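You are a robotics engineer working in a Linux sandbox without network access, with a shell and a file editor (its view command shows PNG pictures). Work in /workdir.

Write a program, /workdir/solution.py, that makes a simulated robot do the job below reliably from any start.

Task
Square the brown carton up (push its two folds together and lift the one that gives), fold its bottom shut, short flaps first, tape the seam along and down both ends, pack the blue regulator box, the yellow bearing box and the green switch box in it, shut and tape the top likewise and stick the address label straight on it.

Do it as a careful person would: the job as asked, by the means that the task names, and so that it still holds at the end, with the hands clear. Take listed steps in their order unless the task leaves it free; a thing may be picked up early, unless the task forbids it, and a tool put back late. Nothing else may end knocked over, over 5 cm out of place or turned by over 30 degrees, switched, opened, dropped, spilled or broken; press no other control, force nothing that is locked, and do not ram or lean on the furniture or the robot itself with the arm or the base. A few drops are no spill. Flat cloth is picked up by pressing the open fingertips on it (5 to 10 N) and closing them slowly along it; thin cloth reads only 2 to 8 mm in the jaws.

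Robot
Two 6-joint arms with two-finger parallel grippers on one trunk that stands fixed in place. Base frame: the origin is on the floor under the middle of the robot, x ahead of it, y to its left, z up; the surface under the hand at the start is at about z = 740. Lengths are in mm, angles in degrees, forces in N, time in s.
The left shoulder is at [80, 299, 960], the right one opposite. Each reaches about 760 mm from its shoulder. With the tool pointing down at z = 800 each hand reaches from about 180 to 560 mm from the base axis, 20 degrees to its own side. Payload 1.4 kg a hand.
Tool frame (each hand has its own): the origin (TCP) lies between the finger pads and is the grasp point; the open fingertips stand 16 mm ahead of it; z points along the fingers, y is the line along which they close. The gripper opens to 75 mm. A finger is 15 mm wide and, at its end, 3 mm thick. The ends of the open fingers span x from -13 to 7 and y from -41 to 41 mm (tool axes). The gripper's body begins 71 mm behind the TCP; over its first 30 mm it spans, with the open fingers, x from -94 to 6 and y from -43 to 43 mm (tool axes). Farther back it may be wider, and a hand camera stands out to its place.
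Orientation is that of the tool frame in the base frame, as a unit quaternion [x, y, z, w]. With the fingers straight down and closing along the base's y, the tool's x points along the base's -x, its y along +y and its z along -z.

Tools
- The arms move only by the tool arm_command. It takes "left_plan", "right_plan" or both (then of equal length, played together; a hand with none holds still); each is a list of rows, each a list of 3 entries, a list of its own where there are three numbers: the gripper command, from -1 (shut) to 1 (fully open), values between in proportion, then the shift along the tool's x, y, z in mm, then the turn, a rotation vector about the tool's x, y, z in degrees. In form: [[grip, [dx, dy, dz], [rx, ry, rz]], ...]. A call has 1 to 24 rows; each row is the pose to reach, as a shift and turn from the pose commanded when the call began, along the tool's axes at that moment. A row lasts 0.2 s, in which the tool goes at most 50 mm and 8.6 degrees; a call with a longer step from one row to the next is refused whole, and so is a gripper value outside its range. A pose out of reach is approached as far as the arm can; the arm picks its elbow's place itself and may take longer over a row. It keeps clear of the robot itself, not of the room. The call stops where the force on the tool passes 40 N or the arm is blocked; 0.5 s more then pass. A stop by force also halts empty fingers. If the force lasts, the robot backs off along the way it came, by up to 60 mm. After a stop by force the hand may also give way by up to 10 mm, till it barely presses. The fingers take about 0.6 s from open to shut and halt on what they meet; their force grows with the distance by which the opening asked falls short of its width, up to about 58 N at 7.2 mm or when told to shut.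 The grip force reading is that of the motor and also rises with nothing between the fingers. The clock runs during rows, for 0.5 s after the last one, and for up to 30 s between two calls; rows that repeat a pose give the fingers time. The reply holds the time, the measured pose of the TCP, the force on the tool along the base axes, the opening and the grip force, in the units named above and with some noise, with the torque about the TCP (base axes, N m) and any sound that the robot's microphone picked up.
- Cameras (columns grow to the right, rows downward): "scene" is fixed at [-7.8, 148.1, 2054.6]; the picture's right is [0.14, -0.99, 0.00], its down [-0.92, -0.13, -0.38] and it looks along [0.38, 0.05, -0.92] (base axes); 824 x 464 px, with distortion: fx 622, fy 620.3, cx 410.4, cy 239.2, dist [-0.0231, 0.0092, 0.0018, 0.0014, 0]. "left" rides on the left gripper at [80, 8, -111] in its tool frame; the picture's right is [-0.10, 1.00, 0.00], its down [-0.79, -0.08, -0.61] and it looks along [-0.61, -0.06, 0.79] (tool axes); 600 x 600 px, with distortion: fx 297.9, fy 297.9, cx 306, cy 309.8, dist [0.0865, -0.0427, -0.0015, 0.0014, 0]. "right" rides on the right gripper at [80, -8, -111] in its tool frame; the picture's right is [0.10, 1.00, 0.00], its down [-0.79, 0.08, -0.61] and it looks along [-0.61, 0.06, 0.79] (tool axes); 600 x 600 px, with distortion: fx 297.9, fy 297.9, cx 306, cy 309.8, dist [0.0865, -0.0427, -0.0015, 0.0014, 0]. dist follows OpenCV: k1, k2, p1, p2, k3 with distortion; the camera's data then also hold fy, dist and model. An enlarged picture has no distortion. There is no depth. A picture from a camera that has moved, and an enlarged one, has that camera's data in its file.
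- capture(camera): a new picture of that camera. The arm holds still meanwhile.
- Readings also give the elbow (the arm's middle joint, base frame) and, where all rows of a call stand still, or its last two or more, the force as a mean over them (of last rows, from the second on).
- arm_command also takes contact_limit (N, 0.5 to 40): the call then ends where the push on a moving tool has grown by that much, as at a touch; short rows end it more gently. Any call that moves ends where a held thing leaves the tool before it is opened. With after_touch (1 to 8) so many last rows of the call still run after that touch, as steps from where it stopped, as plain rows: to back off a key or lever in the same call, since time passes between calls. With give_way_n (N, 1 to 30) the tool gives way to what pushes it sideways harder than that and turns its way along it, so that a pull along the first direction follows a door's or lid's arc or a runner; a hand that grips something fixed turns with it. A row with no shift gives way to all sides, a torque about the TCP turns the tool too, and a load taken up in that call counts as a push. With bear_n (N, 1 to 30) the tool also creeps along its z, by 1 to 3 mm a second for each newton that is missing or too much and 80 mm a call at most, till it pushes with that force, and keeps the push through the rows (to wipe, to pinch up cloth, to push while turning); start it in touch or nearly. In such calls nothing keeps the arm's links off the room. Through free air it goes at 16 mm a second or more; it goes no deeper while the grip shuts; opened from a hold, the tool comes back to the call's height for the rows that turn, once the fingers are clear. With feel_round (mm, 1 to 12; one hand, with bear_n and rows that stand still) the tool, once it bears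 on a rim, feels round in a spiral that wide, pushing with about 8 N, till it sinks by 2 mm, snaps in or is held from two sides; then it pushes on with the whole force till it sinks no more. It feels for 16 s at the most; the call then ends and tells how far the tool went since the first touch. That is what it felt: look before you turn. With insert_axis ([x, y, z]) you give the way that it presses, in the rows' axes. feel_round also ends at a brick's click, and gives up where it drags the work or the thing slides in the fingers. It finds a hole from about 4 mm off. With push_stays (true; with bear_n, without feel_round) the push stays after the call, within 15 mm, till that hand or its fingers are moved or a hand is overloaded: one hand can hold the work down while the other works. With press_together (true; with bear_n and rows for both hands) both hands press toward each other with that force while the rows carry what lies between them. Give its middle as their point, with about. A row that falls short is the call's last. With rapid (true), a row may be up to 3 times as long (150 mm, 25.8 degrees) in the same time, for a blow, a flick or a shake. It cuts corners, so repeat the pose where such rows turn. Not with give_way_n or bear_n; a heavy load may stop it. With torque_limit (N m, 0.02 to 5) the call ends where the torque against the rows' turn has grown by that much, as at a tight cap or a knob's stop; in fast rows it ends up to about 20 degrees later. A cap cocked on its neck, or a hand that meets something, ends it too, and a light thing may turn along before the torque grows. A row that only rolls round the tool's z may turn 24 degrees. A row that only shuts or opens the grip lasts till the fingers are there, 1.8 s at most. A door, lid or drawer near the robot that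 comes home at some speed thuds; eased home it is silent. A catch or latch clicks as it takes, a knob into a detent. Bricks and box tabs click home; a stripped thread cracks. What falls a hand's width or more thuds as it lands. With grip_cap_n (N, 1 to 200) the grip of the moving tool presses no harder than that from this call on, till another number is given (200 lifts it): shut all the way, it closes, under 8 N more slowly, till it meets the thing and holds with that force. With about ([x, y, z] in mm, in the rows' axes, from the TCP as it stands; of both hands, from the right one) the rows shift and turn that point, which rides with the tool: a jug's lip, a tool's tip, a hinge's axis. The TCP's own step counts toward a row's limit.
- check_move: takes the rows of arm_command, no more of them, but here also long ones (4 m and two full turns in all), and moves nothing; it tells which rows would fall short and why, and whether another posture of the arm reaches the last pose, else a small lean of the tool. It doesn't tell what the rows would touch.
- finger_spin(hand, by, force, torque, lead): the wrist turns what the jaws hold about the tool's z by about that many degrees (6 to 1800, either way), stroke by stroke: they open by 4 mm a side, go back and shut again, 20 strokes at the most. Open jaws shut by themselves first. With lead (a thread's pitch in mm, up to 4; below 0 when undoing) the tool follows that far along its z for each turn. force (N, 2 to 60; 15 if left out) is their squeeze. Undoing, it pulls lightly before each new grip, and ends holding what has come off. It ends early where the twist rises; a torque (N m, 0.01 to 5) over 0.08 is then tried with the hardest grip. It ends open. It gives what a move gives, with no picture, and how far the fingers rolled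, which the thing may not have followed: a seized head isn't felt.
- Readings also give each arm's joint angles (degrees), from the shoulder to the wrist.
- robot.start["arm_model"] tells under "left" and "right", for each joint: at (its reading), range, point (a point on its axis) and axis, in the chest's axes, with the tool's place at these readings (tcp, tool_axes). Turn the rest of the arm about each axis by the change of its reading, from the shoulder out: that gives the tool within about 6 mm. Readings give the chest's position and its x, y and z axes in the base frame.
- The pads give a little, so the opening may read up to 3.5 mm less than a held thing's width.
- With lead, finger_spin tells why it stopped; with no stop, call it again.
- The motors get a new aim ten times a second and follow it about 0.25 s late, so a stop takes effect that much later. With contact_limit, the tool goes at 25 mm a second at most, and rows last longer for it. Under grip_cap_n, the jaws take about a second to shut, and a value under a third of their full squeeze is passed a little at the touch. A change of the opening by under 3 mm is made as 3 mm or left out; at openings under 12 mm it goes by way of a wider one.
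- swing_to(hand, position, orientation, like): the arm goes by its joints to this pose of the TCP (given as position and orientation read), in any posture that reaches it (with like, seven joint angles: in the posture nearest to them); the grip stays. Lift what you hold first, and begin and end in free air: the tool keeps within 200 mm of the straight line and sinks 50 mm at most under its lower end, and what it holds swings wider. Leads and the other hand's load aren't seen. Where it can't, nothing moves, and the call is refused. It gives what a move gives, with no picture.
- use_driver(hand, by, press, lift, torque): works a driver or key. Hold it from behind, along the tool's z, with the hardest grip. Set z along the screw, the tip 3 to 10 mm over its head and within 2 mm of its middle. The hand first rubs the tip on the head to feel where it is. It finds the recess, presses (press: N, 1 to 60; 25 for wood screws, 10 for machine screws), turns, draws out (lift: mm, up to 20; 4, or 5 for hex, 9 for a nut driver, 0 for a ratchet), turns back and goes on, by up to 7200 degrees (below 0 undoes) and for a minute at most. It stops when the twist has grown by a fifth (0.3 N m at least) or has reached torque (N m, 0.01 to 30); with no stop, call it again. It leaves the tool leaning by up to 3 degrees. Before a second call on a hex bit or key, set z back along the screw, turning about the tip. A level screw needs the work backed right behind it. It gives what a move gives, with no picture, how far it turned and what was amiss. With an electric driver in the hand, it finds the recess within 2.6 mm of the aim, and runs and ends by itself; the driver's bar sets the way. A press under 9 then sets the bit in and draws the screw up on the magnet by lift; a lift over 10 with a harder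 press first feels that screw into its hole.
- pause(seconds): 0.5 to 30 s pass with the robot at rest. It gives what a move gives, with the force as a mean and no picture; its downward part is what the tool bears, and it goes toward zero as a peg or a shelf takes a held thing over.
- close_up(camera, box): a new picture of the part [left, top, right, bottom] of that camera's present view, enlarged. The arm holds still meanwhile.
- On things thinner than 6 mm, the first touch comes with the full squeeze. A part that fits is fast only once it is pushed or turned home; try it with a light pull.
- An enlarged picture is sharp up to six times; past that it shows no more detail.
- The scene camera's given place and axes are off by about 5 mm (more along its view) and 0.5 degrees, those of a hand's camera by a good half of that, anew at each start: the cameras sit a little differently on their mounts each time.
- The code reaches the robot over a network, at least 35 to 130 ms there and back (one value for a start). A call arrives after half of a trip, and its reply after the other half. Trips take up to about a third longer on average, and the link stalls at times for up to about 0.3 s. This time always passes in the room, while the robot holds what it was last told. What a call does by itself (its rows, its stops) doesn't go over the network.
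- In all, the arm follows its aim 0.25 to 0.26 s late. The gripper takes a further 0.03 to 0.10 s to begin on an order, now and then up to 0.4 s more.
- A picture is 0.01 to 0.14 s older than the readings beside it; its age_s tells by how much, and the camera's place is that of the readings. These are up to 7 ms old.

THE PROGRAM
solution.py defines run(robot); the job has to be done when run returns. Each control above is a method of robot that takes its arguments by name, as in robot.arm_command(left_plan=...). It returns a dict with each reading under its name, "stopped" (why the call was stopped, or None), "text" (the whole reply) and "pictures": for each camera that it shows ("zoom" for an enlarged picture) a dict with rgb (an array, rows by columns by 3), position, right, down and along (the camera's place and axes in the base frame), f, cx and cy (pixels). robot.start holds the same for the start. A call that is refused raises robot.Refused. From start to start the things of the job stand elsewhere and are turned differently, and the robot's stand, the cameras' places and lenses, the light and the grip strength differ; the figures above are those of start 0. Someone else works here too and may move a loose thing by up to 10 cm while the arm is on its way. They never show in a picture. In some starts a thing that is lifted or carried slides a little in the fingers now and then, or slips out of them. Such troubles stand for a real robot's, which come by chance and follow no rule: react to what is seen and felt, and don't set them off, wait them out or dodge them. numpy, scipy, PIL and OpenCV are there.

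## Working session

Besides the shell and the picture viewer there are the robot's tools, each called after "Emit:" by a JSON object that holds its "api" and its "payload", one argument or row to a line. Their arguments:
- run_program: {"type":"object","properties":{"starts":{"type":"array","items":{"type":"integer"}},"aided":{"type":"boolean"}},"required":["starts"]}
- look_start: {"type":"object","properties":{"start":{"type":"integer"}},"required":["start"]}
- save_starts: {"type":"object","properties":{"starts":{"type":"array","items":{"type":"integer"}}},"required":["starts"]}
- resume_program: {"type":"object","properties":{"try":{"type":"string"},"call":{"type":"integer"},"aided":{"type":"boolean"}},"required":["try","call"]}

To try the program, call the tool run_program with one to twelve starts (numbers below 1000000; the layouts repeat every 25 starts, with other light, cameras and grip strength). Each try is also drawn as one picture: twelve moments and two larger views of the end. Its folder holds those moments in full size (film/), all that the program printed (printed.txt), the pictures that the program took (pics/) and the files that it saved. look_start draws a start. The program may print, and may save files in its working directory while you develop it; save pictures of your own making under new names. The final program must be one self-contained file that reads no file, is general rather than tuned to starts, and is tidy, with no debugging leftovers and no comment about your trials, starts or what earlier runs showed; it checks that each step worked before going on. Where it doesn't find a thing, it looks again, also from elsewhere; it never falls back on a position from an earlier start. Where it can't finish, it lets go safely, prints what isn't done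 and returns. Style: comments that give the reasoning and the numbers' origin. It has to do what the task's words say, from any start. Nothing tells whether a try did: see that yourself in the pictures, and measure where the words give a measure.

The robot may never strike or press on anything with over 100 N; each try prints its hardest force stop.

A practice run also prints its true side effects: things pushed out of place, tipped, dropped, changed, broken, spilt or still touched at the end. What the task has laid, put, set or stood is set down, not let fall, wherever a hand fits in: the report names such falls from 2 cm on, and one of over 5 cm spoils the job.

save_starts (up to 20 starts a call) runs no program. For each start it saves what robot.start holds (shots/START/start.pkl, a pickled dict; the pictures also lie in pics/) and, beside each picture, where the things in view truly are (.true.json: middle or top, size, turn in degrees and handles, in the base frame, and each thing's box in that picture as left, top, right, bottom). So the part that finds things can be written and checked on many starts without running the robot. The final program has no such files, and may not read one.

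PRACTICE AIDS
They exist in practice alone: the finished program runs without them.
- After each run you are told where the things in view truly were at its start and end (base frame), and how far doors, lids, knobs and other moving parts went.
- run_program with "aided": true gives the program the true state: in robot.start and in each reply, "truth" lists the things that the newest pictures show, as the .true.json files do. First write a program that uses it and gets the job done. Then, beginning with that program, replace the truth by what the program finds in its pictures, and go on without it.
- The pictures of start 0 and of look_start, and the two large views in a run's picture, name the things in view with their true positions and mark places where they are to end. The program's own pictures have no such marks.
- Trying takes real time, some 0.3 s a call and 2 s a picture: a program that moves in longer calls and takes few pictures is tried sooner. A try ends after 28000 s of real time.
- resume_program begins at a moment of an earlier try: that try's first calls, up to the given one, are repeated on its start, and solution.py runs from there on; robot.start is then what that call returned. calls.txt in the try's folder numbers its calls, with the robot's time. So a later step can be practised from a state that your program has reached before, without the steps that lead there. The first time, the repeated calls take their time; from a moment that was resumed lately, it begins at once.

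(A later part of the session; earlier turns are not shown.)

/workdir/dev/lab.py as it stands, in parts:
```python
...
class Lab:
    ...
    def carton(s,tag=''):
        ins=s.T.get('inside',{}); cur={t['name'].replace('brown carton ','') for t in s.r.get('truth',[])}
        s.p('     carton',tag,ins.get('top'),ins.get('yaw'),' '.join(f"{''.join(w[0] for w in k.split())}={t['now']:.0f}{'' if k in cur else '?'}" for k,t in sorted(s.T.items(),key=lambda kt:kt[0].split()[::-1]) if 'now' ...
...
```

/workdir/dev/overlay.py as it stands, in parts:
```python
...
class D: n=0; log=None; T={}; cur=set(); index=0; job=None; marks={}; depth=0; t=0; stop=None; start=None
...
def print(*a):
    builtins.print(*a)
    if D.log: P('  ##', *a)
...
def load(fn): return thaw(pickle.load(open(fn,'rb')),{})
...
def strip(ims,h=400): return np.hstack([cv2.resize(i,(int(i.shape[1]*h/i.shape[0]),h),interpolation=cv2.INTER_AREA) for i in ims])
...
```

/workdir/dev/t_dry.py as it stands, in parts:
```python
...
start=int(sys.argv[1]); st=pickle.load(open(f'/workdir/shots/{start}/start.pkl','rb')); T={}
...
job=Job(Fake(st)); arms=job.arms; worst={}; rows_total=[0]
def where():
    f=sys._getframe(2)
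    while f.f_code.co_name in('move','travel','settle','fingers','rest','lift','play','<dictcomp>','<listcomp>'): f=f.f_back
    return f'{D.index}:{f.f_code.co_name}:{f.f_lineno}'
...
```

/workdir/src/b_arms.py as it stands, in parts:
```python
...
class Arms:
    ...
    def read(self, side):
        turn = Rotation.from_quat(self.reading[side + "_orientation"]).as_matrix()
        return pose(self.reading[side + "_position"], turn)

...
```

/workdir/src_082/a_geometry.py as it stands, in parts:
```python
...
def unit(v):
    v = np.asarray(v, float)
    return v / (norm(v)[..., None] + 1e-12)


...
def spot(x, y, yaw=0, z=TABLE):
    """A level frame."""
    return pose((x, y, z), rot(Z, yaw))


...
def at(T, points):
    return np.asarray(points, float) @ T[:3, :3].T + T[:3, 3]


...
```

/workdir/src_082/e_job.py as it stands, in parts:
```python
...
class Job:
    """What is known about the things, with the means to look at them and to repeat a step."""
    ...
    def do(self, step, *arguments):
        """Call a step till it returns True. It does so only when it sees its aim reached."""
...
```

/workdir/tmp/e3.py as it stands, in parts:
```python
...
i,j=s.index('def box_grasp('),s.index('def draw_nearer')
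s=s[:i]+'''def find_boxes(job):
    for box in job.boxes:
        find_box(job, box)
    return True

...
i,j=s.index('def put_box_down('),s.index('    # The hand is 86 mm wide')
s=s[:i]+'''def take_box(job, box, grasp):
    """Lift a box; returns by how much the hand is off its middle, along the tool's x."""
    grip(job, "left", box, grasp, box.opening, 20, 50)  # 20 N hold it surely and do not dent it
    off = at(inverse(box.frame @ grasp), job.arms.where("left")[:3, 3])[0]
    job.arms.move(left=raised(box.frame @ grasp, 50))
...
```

```bash
cd /workdir; grep -n "see 3[6-9]" runs/082_start54/log.txt | cut -c1-150; python3 -c "
import cv2,numpy as np
ims=[cv2.imread(f'runs/082_start54/v0{n}.jpg') for n in (364,368,372,380)]
w=max(i.shape[1] for i in ims)
cv2.imwrite('tmp/m.png',np.vstack([np.pad(i,((0,0),(0,w-i.shape[1]),(0,0))) for i in ims]))"; cat dev/again.py dev/core.py | head -60
```

```text
17:  see 39 Label#0 slr s=0.87 [630.1 -71.1  -0.8] (0.4s) TRUE 
251:  see 360 Carton#0 slr s=0.94 [422.6 -50.6  17.4  90.3  88.8  89.2  90.   90. ] (0.7s) TRUE 
253:  see 364 Gun#0 slr s=0.10 [ 624.5 -391.1  -17.7] (0.7s) TRUE 
255:  see 368 Gun#0 slr s=0.13 [ 625.5 -390.8  -10.1] (0.7s) TRUE 
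257:  see 372 Gun#0 slr s=0.16 [ 624.6 -391.3  -19.6] (0.7s) TRUE 
259:  see 376 Gun#0 slr s=0.15 [ 621.6 -391.1   -6.9] (0.8s) TRUE 
261:  see 380 Gun#0 slr s=0.24 [ 676.8 -420.2   52.3] (0.7s) TRUE 
263:  see 385 Gun#0 slr s=0.21 [ 667.3 -432.  -286.6] (0.7s) TRUE 
268:  see 392 Gun#0 slr s=0.08 [ 624.3 -391.4  -18.1] (0.7s) TRUE 
270:  see 396 Gun#0 slr s=0.13 [ 625.4 -389.4   -7.5] (0.9s) TRUE 
# again.py [-s] run/vNNNN ... : redo locate with the present code, draw
import sys,time
exec(open('/workdir/dev/core.py').read())
ims=[]; args=[a for a in sys.argv[1:] if a[0]!='-']
for f in args:
    f=f if f.endswith('.pkl') else f+'.pkl'; f=f if f.startswith(('runs','/')) else '/workdir/runs/'+f
    d=load(f); t=time.process_time()
    ms=[]
    for m in d['models']:
        if isinstance(m,Carton): m=Carton(m.values,m.lying,m.other_end,m.taped)
        elif isinstance(m,Gun): v=m.values; m=Gun(); m.values=v
        elif isinstance(m,Box): v,h=m.values,m.height; m=Box(m.name,m.size); m.values,m.height=v,h
        elif isinstance(m,Label): m=Label(m.values,m.height)
        else: m=FlatCarton(m.values)
        ms.append(m)
    s,v,m=locate(ms,d['views'],d['radius'],d['turn'])
    print(f[-22:],type(m).__name__,ms.index(m),round(s,2),v,f'{time.process_time()-t:.1f}s')
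    row=[]
    for w in d['views']:
        im=w.rgb[...,::-1].copy()
        if '-c' in sys.argv: c=w.map(m.colour)[...,0]; im=(im*(.45+.55*np.nan_to_num(c))[...,None]).astype(np.uint8)
        im=draw(w,m,v,im=im)
        if '-s' in sys.argv: im=shade(w,m.colour,im)
        row.append(im[:380] if w.camera!='scene' and '-f' not in sys.argv else im)
    ims.append(strip(row,300))
W=max(i.shape[1] for i in ims); cv2.imwrite('/workdir/tmp/m.png',np.vstack([np.pad(i,((0,0),(0,W-i.shape[1]),(0,0))) for i in ims]))
import glob
for f in sorted(glob.glob('/workdir/src/[a-g]_*.py')): exec(compile(open(f).read(),f,'exec'),globals())
exec(open('/workdir/dev/overlay.py').read().split('def carton_truth')[0],globals())
del print
class Fake:
    class Refused(Exception): pass
    def __init__(s,r): s.start=r
def shade(view,colour,im):
    m=view.map(colour)[...,0]; im[np.isnan(m)]=im[np.isnan(m)]*.6+np.array([70,0,0]); return im
def sheet(ims,cols,w,fn='/workdir/tmp/m.png'):
    T=[cv2.resize(i,(w,int(i.shape[0]*w/i.shape[1])),interpolation=cv2.INTER_AREA) for i in ims]; R=[]
    for j in range(0,len(T),cols):
        row=T[j:j+cols]; h=max(len(t) for t in row); row=np.hstack([np.pad(t,((0,h-len(t)),(0,0),(0,0))) for t in row]); R.append(np.pad(row,((0,0),(0,cols*w-row.shape[1]),(0,0))))
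    cv2.imwrite(fn,np.vstack(R))
```

View /workdir/tmp/m.png

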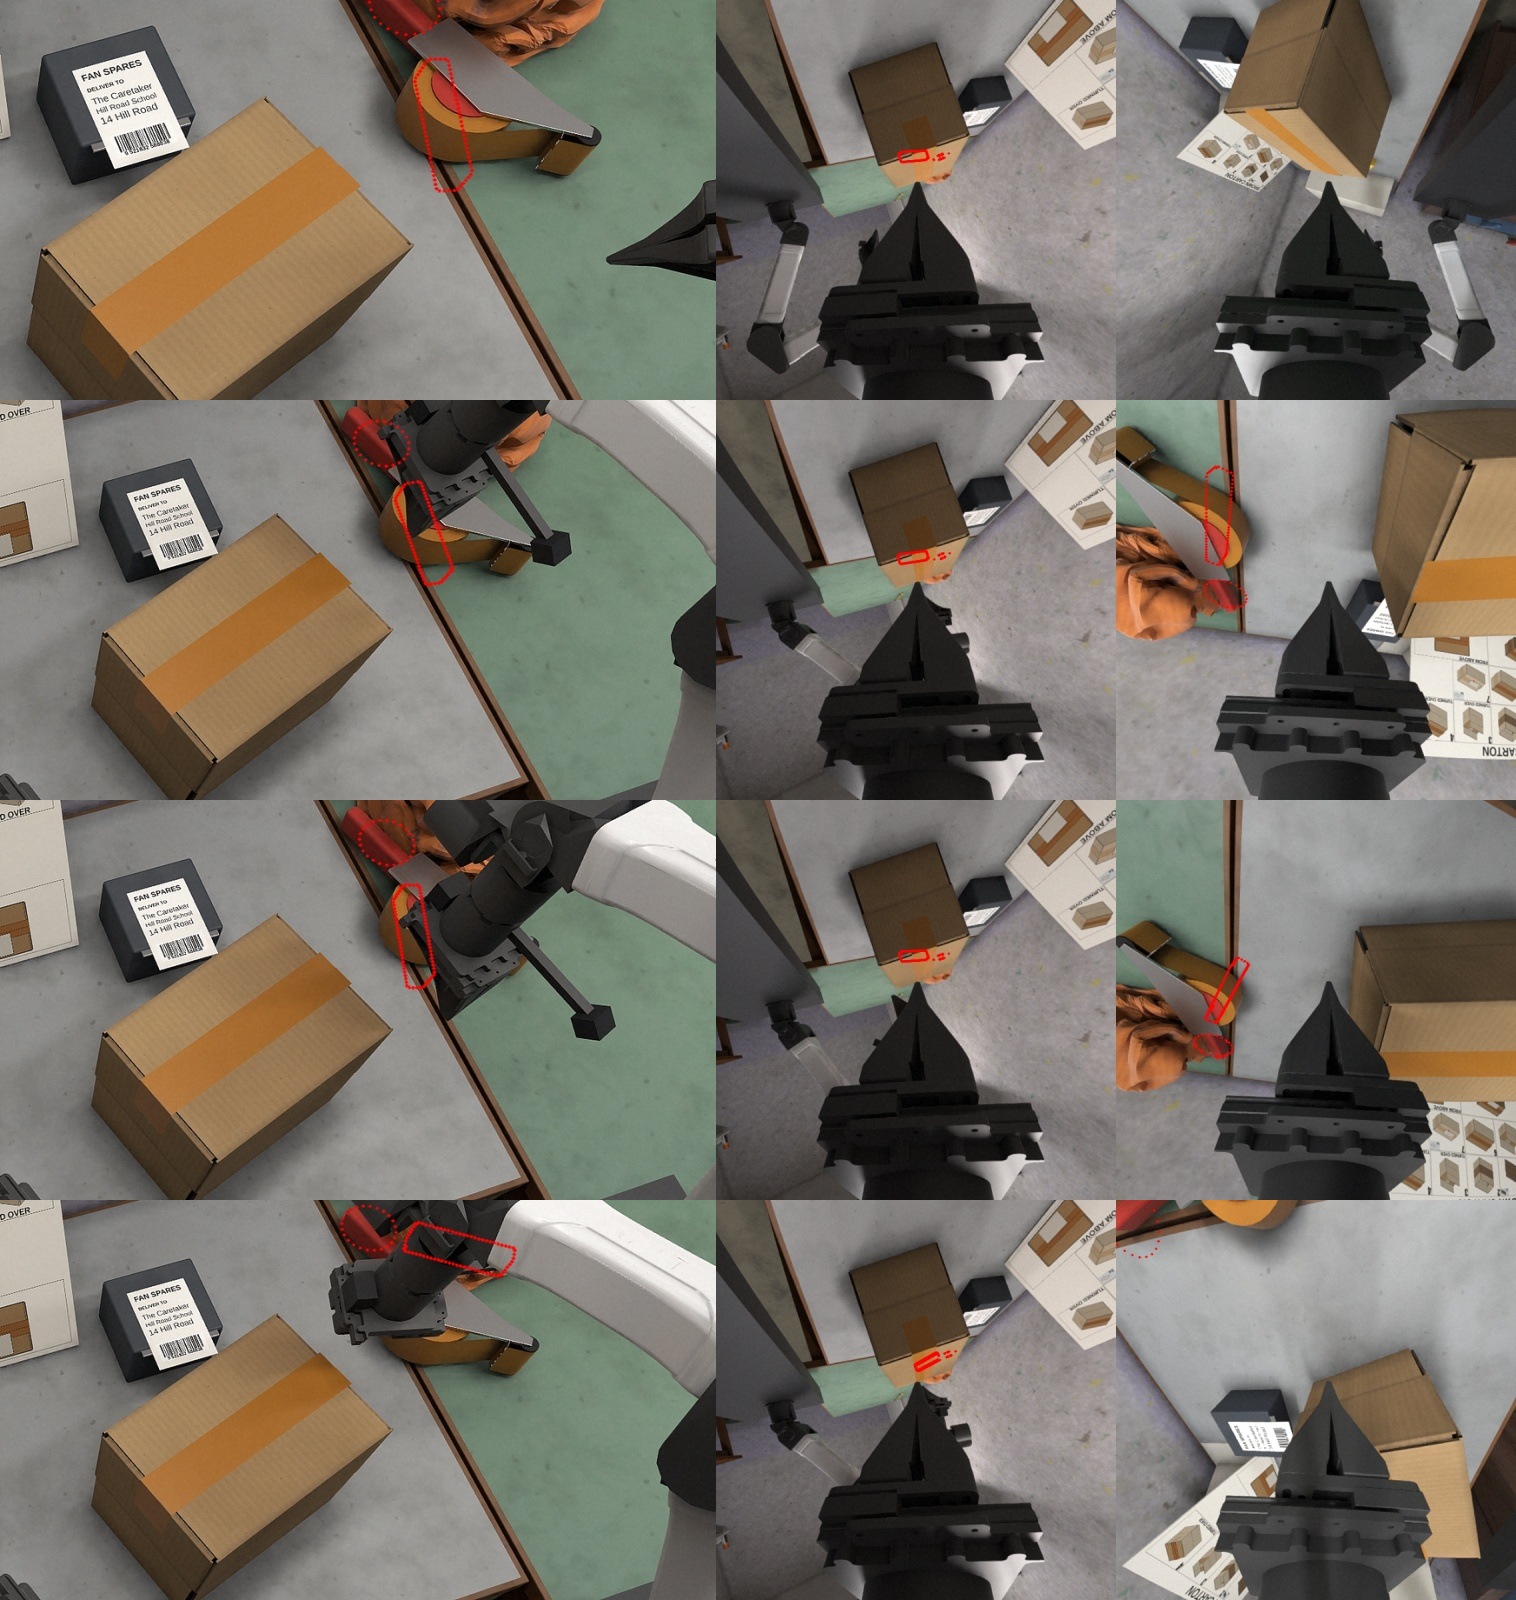

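```bash
cd /workdir; for d in runs/07[5-9]_* runs/08[0-2]_*; do [ -f $d/log.txt ] && grep -H -A1 "held thing left" $d/log.txt | grep -v "##" | cut -c1-210; done | grep -v "^--" | head -50; grep -h "slid\|slip" runs/08[12]_*/log.txt | sort | uniq -c | sort -rn | head
```

```text
runs/079_start29/log.txt:     !! 593 stopped in row 1 (left hand): the held thing left the tool; the commanded pose is now the measured one
runs/079_start29/log.txt-    593 pack:1827 l tip[371 415 794] e[   6  313 -161] r[  6   9 159] F[ 1  1 -0] o10.2
runs/079_start44/log.txt:     !! 663 stopped in row 14 (right hand): the held thing left the tool; the commanded pose is now the measured one
runs/079_start44/log.txt-    663 run_gun:1689 r tip[ 503 -392  887] e[   6 -109 -181] r[-54  32   0] F[-0 -0 -0] o0.0
runs/079_start44/log.txt-    664 back_off:1172 l tip[ 414   17 1025] e[10 -1 71] r[ -8 -10   1] F[-1  0 -3] o56.6
runs/080_start47/log.txt:     !! 163 stopped in row 4 (right hand): the held thing left the tool; the commanded pose is now the measured one
runs/080_start47/log.txt-    163 take_gun:1283 r tip[ 417 -426  801] e[-5  3 -7] r[ 1  1 -0] F[ 1  1 -1] o0.0
runs/082_start54/log.txt:     !! 302 heard: rip, snap, thud / stopped in row 9 (right hand): the held thing left the tool; the commanded pose is now the measured one
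runs/082_start54/log.txt-    302 put_gun:1291 r tip[ 523 -204 1056] e[ 75 247 249] r[ 42 -59 -33] F[1 1 0] o0.0
runs/082_start65/log.txt:     !! 380 stopped in row 4 (right hand): the held thing left the tool; the commanded pose is now the measured one
runs/082_start65/log.txt-    380 take_gun:1286 r tip[ 419 -446  800] e[-6  3 -9] r[1 2 0] F[-0 -0 -0] o0.0
runs/082_start67/log.txt:     !! 661 stopped in row 8 (right hand): the held thing left the tool; the commanded pose is now the measured one
runs/082_start67/log.txt-    661 run_gun:1723 r tip[ 453 -439  878] e[ -94 -160 -188] r[-87  56  34] F[-0 -0 -0] o0.0
      3   ## the tape gun has slipped out of the fingers
```

```bash
cd /workdir; cat tmp/top.py; python3 tmp/top.py 18 0; python3 -c "
import json,glob
for f in sorted(glob.glob('shots/18/pics/*scene*.true.json')):
    for t in json.load(open(f)) if isinstance(json.load(open(f)),list) else json.load(open(f))['things']:
        if 'flap' not in t['name']: print(t['name'],t.get('centre'),t.get('size'),t.get('yaw'))
"; ls shots/18/pics
```

```text
import sys,pickle
exec(open('/workdir/dev/core.py').read())
ims=[]
for s in sys.argv[1:]:
    st=pickle.load(open(f'/workdir/shots/{s}/start.pkl','rb'))
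    class R: start=st
    job=Job(R); v=job.scene
    x,y=np.meshgrid(np.arange(1100,-300,-2.),np.arange(900,-1000,-2.),indexing='ij')
    im=np.nan_to_num(sample(v.rgb.astype(np.float32),v.project(np.dstack([x,y,0*x+740]))))[...,::-1].astype(np.uint8).copy()
    px=lambda x,y:(int((900-y)/2),int((1100-x)/2))
    for gx in range(-200,1100,100):
        for gy in range(-900,900,100): cv2.circle(im,px(gx,gy),2 if gx%500 or gy%500 else 4,(0,0,255),-1)
    for gx in range(0,1100,200): cv2.putText(im,str(gx),px(gx,890),0,.5,(0,255,255))
    for gy in range(-800,900,200): cv2.putText(im,str(gy),px(1070,gy),0,.5,(0,255,255))
    for sd in SIDES: cv2.circle(im,px(*arm_base(sd)[:2]),10,(0,255,0),2)
    ims.append(im)
cv2.imwrite('/workdir/tmp/m.png',np.hstack(ims))
blue regulator box [560.0, 21.0, 760.0] [75.0, 55.0, 40.0] 17.0
brown carton inside None [228.0, 158.0] -145.0
yellow bearing box [629.0, -133.0, 755.0] [52.0, 52.0, 30.0] -127.0
green switch box [689.0, -35.0, 757.0] [70.0, 40.0, 34.0] -84.0
address label [403.0, -506.0, 815.0] [76.0, 114.0, 0.0] -119.0
brown carton back wall [277.0, -305.0, 752.0] None None
dustpan [368.0, 566.0, 832.0] [343.0, 245.0, 64.0] 45.0
label feeder [426.0, -519.0, 777.0] [120.0, 118.0, 75.0] -119.0
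brown carton left wall [445.0, -187.0, 749.0] None None
red tape gun [189.0, -545.0, 769.0] [307.0, 125.0, 58.0] -32.0
000_left.json
000_left.png
000_left.true.json
000_right.json
000_right.png
000_right.true.json
000_scene.json
000_scene.png
000_scene.true.json
```

View /workdir/tmp/m.png

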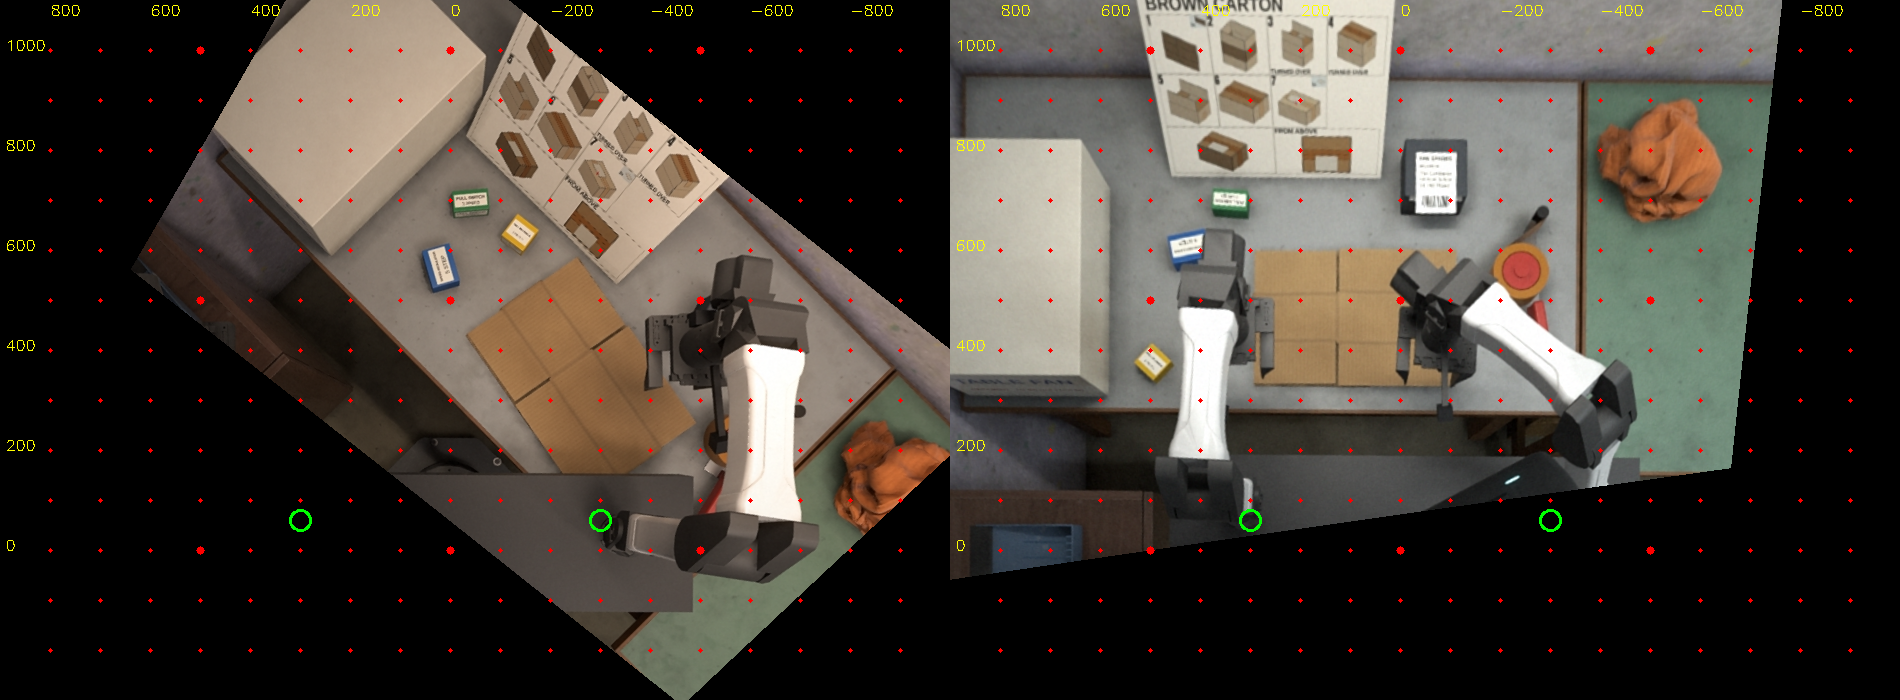

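```bash
cd /workdir; cat dev/t_dry.py; nproc; python3 - <<'EOF'
import json,glob,numpy as np
for s in range(25):
    T={}
    for f in sorted(glob.glob(f'shots/{s}/pics/*.true.json')):
        j=json.load(open(f)); j=j if isinstance(j,list) else j['things']
        for t in j: T[t['name']]=t
    def g(n):
        t=T.get(n); 
        return '-' if not t else f"({t['centre'][0]:.0f},{t['centre'][1]:.0f},{(t.get('yaw') or 0):.0f})"
    print(s,'C',g('brown carton'),'bw',g('brown carton back wall'),'B',g('blue regulator box'),'Y',g('yellow bearing box'),'G',g('green switch box'),'L',g('address label'),'gun',g('red tape gun'),[ (k,g(k)) for k in T if not any(w in k for w in ('carton','regul','bearing','switch','label','gun'))])
EOF
```

```text
"""dry run with a perfect robot and oracle looks: margins and clearances"""
exec(open('/workdir/dev/core.py').read())
import sys,json,os
start=int(sys.argv[1]); st=pickle.load(open(f'/workdir/shots/{start}/start.pkl','rb')); T={}
for f in glob.glob(f'/workdir/shots/{start}/pics/*.true.json'):
    for t in json.load(open(f))['things']: T[t['name']]=t
job=Job(Fake(st)); arms=job.arms; worst={}; rows_total=[0]
def where():
    f=sys._getframe(2)
    while f.f_code.co_name in('move','travel','settle','fingers','rest','lift','play','<dictcomp>','<listcomp>'): f=f.f_back
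    return f'{D.index}:{f.f_code.co_name}:{f.f_lineno}'
def play(self,rows,**k):
    self.reading=dict(self.reading); n=max(map(len,rows.values())); rows_total[0]+=n+3
    for i in range(0,n,2):
        q={s:joints_for(s,rows[s][i]) if s in rows else self.true_joints(s) for s in SIDES}
        c=clearance(self.balls('left',q['left'])+(0,0,1000,0),[],self.balls('right',q['right'])+(0,0,1000,0))
        if c<15: key=('arms',where()); worst[key]=min(worst.get(key,99),round(c))
        if sys._getframe(2).f_code.co_name=='travel':
          for s in rows:
            c=clearance(self.balls(s,q[s]),self.blocks.values(),np.array([[0,0,0,0.]]))
            if c<5:
                nm=min(self.blocks,key=lambda k:clearance(self.balls(s,q[s]),[self.blocks[k]],np.array([[0,0,0,0.]])))
                key=('room',s,where(),nm[:6] if clearance(self.balls(s,q[s]),[],np.array([[0,0,0,0.]]))>c+.01 else 'table'); worst[key]=min(worst.get(key,(99,)),(round(c),i,n))
    for s,p in rows.items():
        self.aim[s]=p[-1]; self.reading[s+'_position']=p[-1][:3,3]; self.reading[s+'_orientation']=Rotation.from_matrix(p[-1][:3,:3]).as_quat(); self.reading[s+'_joint angles']=np.insert(joints_for(s,p[-1]),2,0)
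        self.reading[s+'_opening']=self.jaws[s] or D.width
    self.moves+=1
Arms.play=play; Arms.call=lambda *a,**k:None; D.width=2.8
_c=Arms.command
def command(self,side,U):
    m=margin(side,U)
    if m<2: key=('margin',side,where()); 
    if m<2 and m<worst.get(key,(99,))[0]: worst[key]=(round(float(m),1),joints_for(side,U).round(),'off',np.round(gap(self.calibration.correction(side,joints_for(side,_c(self,side,U)))@_c(self,side,U),U)))
    return _c(self,side,U)
Arms.command=command
i=T['brown carton inside']; y=i['yaw']+90
job.carton.values=np.r_[np.array(i['top'][:2])+45*np.array([cosd(y),sind(y)]),y]
g=T.get('red tape gun',dict(centre=(500,-220),yaw=10)); job.gun.values=np.r_[g['centre'][:2],g['yaw']]; l=T['address label']; job.label.values=np.r_[l['centre'][:2],l['yaw']+90]
for b in job.boxes: b.true=np.r_[T[b.name]['centre'][:2],T[b.name]['yaw']]
def sight(self,*things,**k):
    t=things[0]
    if isinstance(t,Box) and t.true is not None: t.values=t.true; t.true=None; t.last=None
    
    D.width=getattr(t,'width',2.8) or 2.8; t.last=t.values
    self.arms.blocks[t.name]=t.block(); return t
Job.sight=sight; Job.picture=Job.views=lambda *a:[]
_lg=Job.let_go
def let_go(self,side,o): t=self.held[side][0]; _lg(self,side,o); t.last=t.values
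Job.let_go=let_go
EDGE=[271,217,316,245,230,235,226,320,310,232,265,330,259,214,260,270,322,361,245,270,220,270,337,265,315][start]
table_edge=lambda v: spot(EDGE,0) if start!=18 else spot(0,0,-33)@pose((205,0,0))
class V:
    def hide_behind(*a): pass
    def project(*a): return np.zeros((9,2))+3
    def map(*a): return np.zeros((9,9,2),np.float32)
Job.picture=lambda *a:V(); Arms.heard=lambda *a:True
fit=lambda m,v,*a,**k:(0 if isinstance(m,Label) else 1,v); 
strokes=[0]
def tape_seen(job):
    if not job.carton.taped: strokes[0]=0
    return [strokes[0]>0,strokes[0]>0,strokes[0]>1]
_rg=run_gun
def run_gun(*a): strokes[0]+=1; _rg(*a)
_w=Arms.where
exec(open('/workdir/src/f_steps.py').read().split('def open_up')[1].split('def astride')[0].join(['def open_up','']).replace('< span - 12','< span + 999'))
_bg=box_grasp
def box_grasp(job,box,place):
    g,t=_bg(job,box,place); notes.append(f"{box.name[0]}{box.values.round().astype(int)}:"+('none' if g is None else f"t{t}c{np.degrees(np.arcsin(g[2,1])):.0f}")); return g,t
notes=[]
_pl=place
def place(job,*a):
    r=_pl(job,*a)
    if not r and 'pack' in steps[D.index][0].__name__: notes.append(f'place{job.expected[0].values[:2].round()}')
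    return r
steps=[s for part in plan(job).values() for s in part]
if os.environ.get('PACK'):
    job.edge=table_edge(0); job.gun.values=np.r_[430,-470,-90.]; job.sight(job.gun); job.sight(job.label); arms.rest()
    job.carton=Carton([job.on_table(job.before_feeder(440),-10,100),-10,0,90,0,0,0,0],other_end=90); steps=[s for s in steps if s[0].__name__ in('pack','find_boxes')]
for D.index,s in enumerate(steps):
    if len(sys.argv)>2 and D.index>=int(sys.argv[2]): break
    job.do(*s)
for k,v in worst.items(): print(*k,v)
print(start,*notes)
print('robot time',rows_total[0]*.2)
2
0 C - bw (455,5,0) B (582,418,102) Y (358,490,-133) G (677,339,87) L (690,-60,-90) gun (499,-246,10) []
1 C (351,210,-91) bw (346,40,0) B (467,409,-72) Y (567,297,8) G (505,523,108) L (685,-66,-86) gun (430,-204,10) [('boxed table fan', '(455,725,-90)')]
2 C - bw (506,19,0) B (379,483,42) Y (663,393,93) G (616,486,-111) L (740,-10,-90) gun (549,-196,10) []
3 C (405,175,-90) bw (405,5,0) B (434,361,-102) Y (611,244,71) G (613,419,91) L (640,-60,-90) gun (449,-246,10) []
4 C (405,175,-90) bw (405,5,0) B (514,395,-141) Y (368,415,-110) G (628,382,-116) L (640,-60,-90) gun (449,-246,10) []
5 C (405,175,-90) bw (405,5,0) B (516,361,102) Y (360,398,15) G (626,281,-158) L (640,-60,-90) gun (449,-246,10) []
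6 C (358,185,-64) bw (433,32,0) B (288,390,-113) Y (583,482,-114) G (434,479,-179) L (673,-89,-97) gun (447,-203,15) [('boxed table fan', '(455,725,-90)')]
7 C - bw (505,55,0) B (384,498,164) Y (699,312,-110) G (715,176,-180) L (740,-10,-90) gun (549,-196,10) []
8 C (505,175,-90) bw (505,5,0) B (488,485,-70) Y (688,211,-159) G (622,488,67) L (740,-60,-90) gun (549,-246,10) []
9 C (405,175,-90) bw (405,5,0) B (307,490,72) Y (430,336,29) G (608,316,107) L (640,-60,-90) gun (449,-246,10) []
10 C (455,225,-90) bw (455,55,0) B (449,550,69) Y (328,417,-65) G (583,416,159) L (690,-10,-90) gun (499,-196,10) [('boxed table fan', '(505,775,-90)')]
11 C (449,219,-73) bw (497,56,0) B (662,455,147) Y (572,426,93) G (678,338,36) L (737,-72,-65) gun (505,-223,8) []
12 C - bw (414,165,0) B (617,525,84) Y (675,432,85) G (410,519,2) L (725,-22,-92) gun (499,-168,21) []
13 C (454,168,-81) bw (481,0,0) B (299,330,-7) Y (342,458,-66) G (424,339,-6) L (725,-47,-98) gun (409,-246,5) []
14 C (477,150,-83) bw (499,-19,0) B (294,389,112) Y (452,474,107) G (540,398,-144) L (686,-78,-94) gun (420,-239,14) [('boxed table fan', '(455,725,-90)')]
15 C (415,187,-71) bw (471,26,0) B (413,441,48) Y (657,326,72) G (611,522,148) L (726,-35,-91) gun (472,-173,2) []
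16 C (505,225,-90) bw (505,55,0) B (698,502,-147) Y (546,391,-114) G (712,397,-68) L (740,-10,-90) gun (549,-196,10) [('dustpan', '(-40,710,90)')]
17 C (459,203,-78) bw (495,37,0) B (553,502,19) Y (620,359,168) G (710,410,107) L (754,-70,-79) gun - []
18 C - bw (277,-305,0) B (560,21,17) Y (629,-133,-127) G (689,-35,-84) L (403,-506,-119) gun (189,-545,-32) [('dustpan', '(368,566,45)')]
19 C - bw (529,56,0) B (438,477,-26) Y (539,416,109) G (656,438,-166) L (740,0,-105) gun (486,-162,19) []
20 C (377,165,-68) bw (441,7,0) B (323,453,159) Y (486,378,78) G (597,474,-150) L (646,-55,-98) gun (452,-246,15) []
21 C (455,275,-90) bw (455,105,0) B (385,535,139) Y (634,413,7) G (631,235,-80) L (690,40,-90) gun (499,-146,10) []
22 C (515,141,-77) bw (552,-25,0) B (451,342,-110) Y (476,521,34) G (633,328,-16) L (765,-57,-93) gun (536,-214,-6) []
23 C (463,139,-85) bw (479,-30,0) B (408,494,54) Y (472,391,-160) G (538,320,-3) L (752,-72,-70) gun (456,-226,8) [('boxed table fan', '(505,725,-90)')]
24 C (501,153,-98) bw (477,-15,0) B (536,518,-93) Y (525,385,-171) G (692,131,57) L (781,-52,-90) gun - [('boxed table fan', '(555,725,-90)')]
```

```bash
cd /workdir; time python3 dev/t_dry.py 7
```

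```text
room left 7:square_up:245 carton (1, 20, 25)
margin left 8:stand_up:297 (1.2, array([ 61.,  29.,  56.,  87., 121., -16.]), 'off', array([0., 0.]))
room left 10:look:107 carton (-25, 0, 35)
room left 12:look:107 carton (1, 0, 32)
room right 15:look:107 carton (3, 0, 36)
room left 15:grip:77 beyond (0, 14, 15)
room left 15:pack:720 carton (4, 20, 22)
room left 17:look:107 carton (-25, 0, 34)
room right 17:look:107 carton (-25, 0, 36)
room left 17:pack:720 carton (2, 22, 23)
room left 19:look:107 carton (-26, 0, 35)
arms 24:stick_label:788 -19
7 b[384 498 164]:t0c15 place[395. 100.] y[ 699  312 -110]:t-45c0 y[ 699  312 -110]:t-45c0 y[375 360 -90]:t0c0 g[ 715  176 -180]:none place[425. -64.] g[ 715  176 -180]:t-50c0 g[375 360 180]:t0c0 place[395. 100.]
robot time 1145.8
real	0m21.149s
user	0m21.141s
sys	0m0.140s
```

```bash
cd /workdir; python3 - <<'EOF'
s=open('dev/t_dry.py').read()
s=s.replace("st=pickle.load(open(f'/workdir/shots/{start}/start.pkl','rb')); T={}","st=pickle.load(open(f'/workdir/shots/{start if start<25 else 0}/start.pkl','rb')); T={}")
s=s.replace("for f in glob.glob(f'/workdir/shots/{start}/pics/*.true.json'):","for f in glob.glob(f'/workdir/shots/{start if start<25 else 0}/pics/*.true.json'):")
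s=s.replace("def sight(self,*things,**k):",'''def poly(T,x0,x1,y0,y1): return at(T,[(x0,y0,0),(x1,y0,0),(x1,y1,0),(x0,y1,0)])[:,:2]
def sep(A,B):
    best=-1e9
    for P_,Q in((A,B),(B,A)):
        for i in range(4):
            n=unit((P_[(i+1)%4]-P_[i])[::-1]*(1,-1)); best=max(best,(Q@n).min()-(P_@n).max())
    return best
def foot(t,v=None):
    F=spot(*(t.values if v is None else v)[:3])
    if isinstance(t,FlatCarton): return poly(F,-136,136,-290,120)
    if isinstance(t,Carton): return poly(F,-136,136,-123,123) if t.lying else poly(F,-88,88,-123,123)
    if isinstance(t,Box): return poly(F,-t.size[0]/2,t.size[0]/2,-t.size[1]/2,t.size[1]/2)
    if isinstance(t,Label): return poly(F,-28,86,-60,60)
    return poly(F,-153,150,-45,45)
SYN=None
if start>=25:
    rng=np.random.default_rng(start); U=rng.uniform
    while 1:
        oy=rng.choice([0,0,0,50,50,100,-50]); SYN=U(210,365)
        job.carton.values=np.r_[min(SYN+U(95,240),535),175+oy+U(-45,30),U(-15,28)]
        job.label.values=np.r_[min(SYN+U(390,515),790),-60+oy+U(-35,30),U(-27,27)]
        job.gun.values=np.r_[SYN+U(165,245),-246+oy+U(-25,45),U(-12,25)]
        for b in job.boxes: b.true=np.r_[min(SYN+U(55,410),725),U(130,550),U(-180,180)]
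        F=[foot(job.carton),foot(job.label),foot(job.gun)]+[foot(b,b.true) for b in job.boxes]
        if all(sep(F[i],F[j])>(25 if j>2 else 10) for j in range(6) for i in range(j)): break
print('layout',start,'edge',SYN and round(SYN),'C',job.carton.values.round(),'L',job.label.values.round(),'gun',job.gun.values.round(),*[b.true.round() for b in job.boxes])
_ex=Job.expect
def expect(self,*cs):
    a,b=self.carton,cs[0]
    for t in np.linspace(0,1,8) if type(a)==type(b) and getattr(a,'lying',0)==getattr(b,'lying',0) else (1,):
        v=a.values[:3]*(1-t)+b.values[:3]*t
        for o in [self.label,self.gun]+[x for x in self.boxes if not getattr(x,'packed',0)]:
            d=sep(foot(b,v),foot(o,getattr(o,'true',None)))
            if d<0: key=('shove',where(),o.name[:6]); worst[key]=min(worst.get(key,0),round(d))
    _ex(self,*cs)
Job.expect=expect
_pk=pack
def pack(job,box,*a):
    r=_pk(job,box,*a); box.packed=r; return r
def sight(self,*things,**k):''')
s=s.replace("315][start]","315][start] if start<25 else SYN")
s=s.replace("    job.do(*s)\n","    try: job.do(*s)\n    except Unfinished as e: print('UNFINISHED',D.index,e); break\n")
open('dev/t_dry.py','w').write(s)
EOF
mkdir -p tmp/dry; export OMP_NUM_THREADS=1 OPENBLAS_NUM_THREADS=1; time (seq 100 147 | timeout 570 xargs -P2 -I{} sh -c 'python3 dev/t_dry.py {} > tmp/dry/{}.txt 2>&1'); cat tmp/dry/100.txt
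```

```text
layout 100 edge 326 C [534. 213.  -3.] L [790.   2.   0.] gun [ 506. -178.   16.] [706. 548. -47.] [667. 420. 170.] [562. 491.   1.]
room left 7:square_up:245 carton (1, 20, 25)
margin left 8:stand_up:297 (1.2, array([ 61.,  29.,  56.,  87., 121., -16.]), 'off', array([0., 0.]))
room left 10:look:107 carton (-25, 0, 35)
room left 12:look:107 carton (2, 0, 32)
margin left 15:draw_nearer:660 (-0.0, array([-21.,  84.,  29.,  33.,  90.,   0.]), 'off', array([0., 0.]))
room left 15:draw_nearer:660 table (-15, 32, 33)
margin left 15:draw_nearer:662 (-25.3, array([-21.,  87.,   3.,  29.,  90.,   0.]), 'off', array([46.,  0.]))
room right 15:look:107 carton (3, 0, 36)
room left 15:pack:720 carton (-9, 24, 25)
room left 17:pack:720 carton (2, 22, 23)
room left 19:look:107 carton (-25, 0, 35)
arms 24:stick_label:788 -19
100 b[706 548 -47]:none b[706 548 -47]:none b[613 512 -47]:none b[613 512 -47]:none b[521 472 -47]:none b[521 472 -47]:none b[443 409 -47]:t0c0 place[395. 100.] y[667 420 170]:t-40c0 y[667 420 170]:t-40c0 y[381 360 180]:t0c0 g[562 491   1]:t-15c0 g[562 491   1]:t-15c0 g[381 360   0]:t0c0
robot time 1129.4
real	9m30.006s
user	18m38.071s
sys	0m2.487s
```

```bash
cd /workdir; ls tmp/dry | wc -l; grep -H "UNFIN\|Error\|shove" tmp/dry/*.txt | cut -c9-; echo; cat tmp/dry/*.txt | grep "^margin\|^room\|^arms" | python3 -c "
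import sys,re,collections
d=collections.defaultdict(list)
for l in sys.stdin:
    m=re.match(r'(.*?) \(?(-?[\d.]+)(,|$)',l.strip()); d[m.group(1)].append(float(m.group(2)))
for k,v in sorted(d.items()): 
    if min(v)<(-3 if k[0]!='m' else 0): print(k,len(v),sorted(v)[:6])
"
```

```text
36
115.txt:shove 4:drag_flat:154 yellow -22
115.txt:shove 6:open_up:31 yellow -22
115.txt:shove 7:square_up:248 yellow -22
124.txt:UNFINISHED 23 peel_label

arms 24:stick_label:788 33 [-30.0, -30.0, -20.0, -20.0, -19.0, -19.0]
margin left 12:place:353 7 [-18.7, -18.6, -17.0, -16.5, -15.7, -6.7]
margin left 15:draw_nearer:662 3 [-31.7, -25.3, -18.9]
margin left 17:draw_nearer:662 3 [-18.1, -16.3, -0.5]
margin left 8:stand_up:303 6 [-17.2, -17.1, -15.9, -15.5, -13.0, -2.1]
margin left 8:stand_up:305 9 [-19.8, -19.7, -18.5, -18.1, -17.5, -16.7]
margin right 23:back_off:146 1 [-2.0]
margin right 23:peel_label:758 8 [-19.7, -8.6, -4.5, -1.1, -0.6, -0.5]
margin right 23:peel_label:759 3 [-22.8, -15.9, -4.4]
margin right 23:peel_label:763 12 [-21.3, -14.2, -11.8, -10.7, -9.3, -8.3]
room left 10:look:107 carton 34 [-25.0, -25.0, -25.0, -25.0, -25.0, -25.0]
room left 15:draw_nearer:660 beyond 2 [-10.0, 4.0]
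room left 15:draw_nearer:660 blue r 1 [-28.0]
room left 15:draw_nearer:660 table 2 [-18.0, -15.0]
room left 15:look:107 carton 1 [-25.0]
room left 15:pack:720 carton 26 [-14.0, -13.0, -9.0, -9.0, -9.0, -9.0]
room left 16:look:107 carton 10 [-26.0, -26.0, -26.0, -26.0, -25.0, -25.0]
room left 17:draw_nearer:660 green  1 [-22.0]
room left 17:look:107 carton 9 [-26.0, -26.0, -26.0, -26.0, -25.0, -25.0]
room left 17:pack:720 carton 23 [-4.0, -4.0, 0.0, 2.0, 2.0, 2.0]
room left 19:look:107 carton 34 [-26.0, -26.0, -26.0, -26.0, -26.0, -26.0]
room right 15:look:107 carton 34 [-25.0, -21.0, -19.0, -14.0, -10.0, -1.0]
room right 16:look:107 carton 10 [-25.0, -25.0, -25.0, -25.0, -25.0, -25.0]
room right 17:look:107 carton 9 [-25.0, -25.0, -25.0, -25.0, -23.0, -22.0]
```

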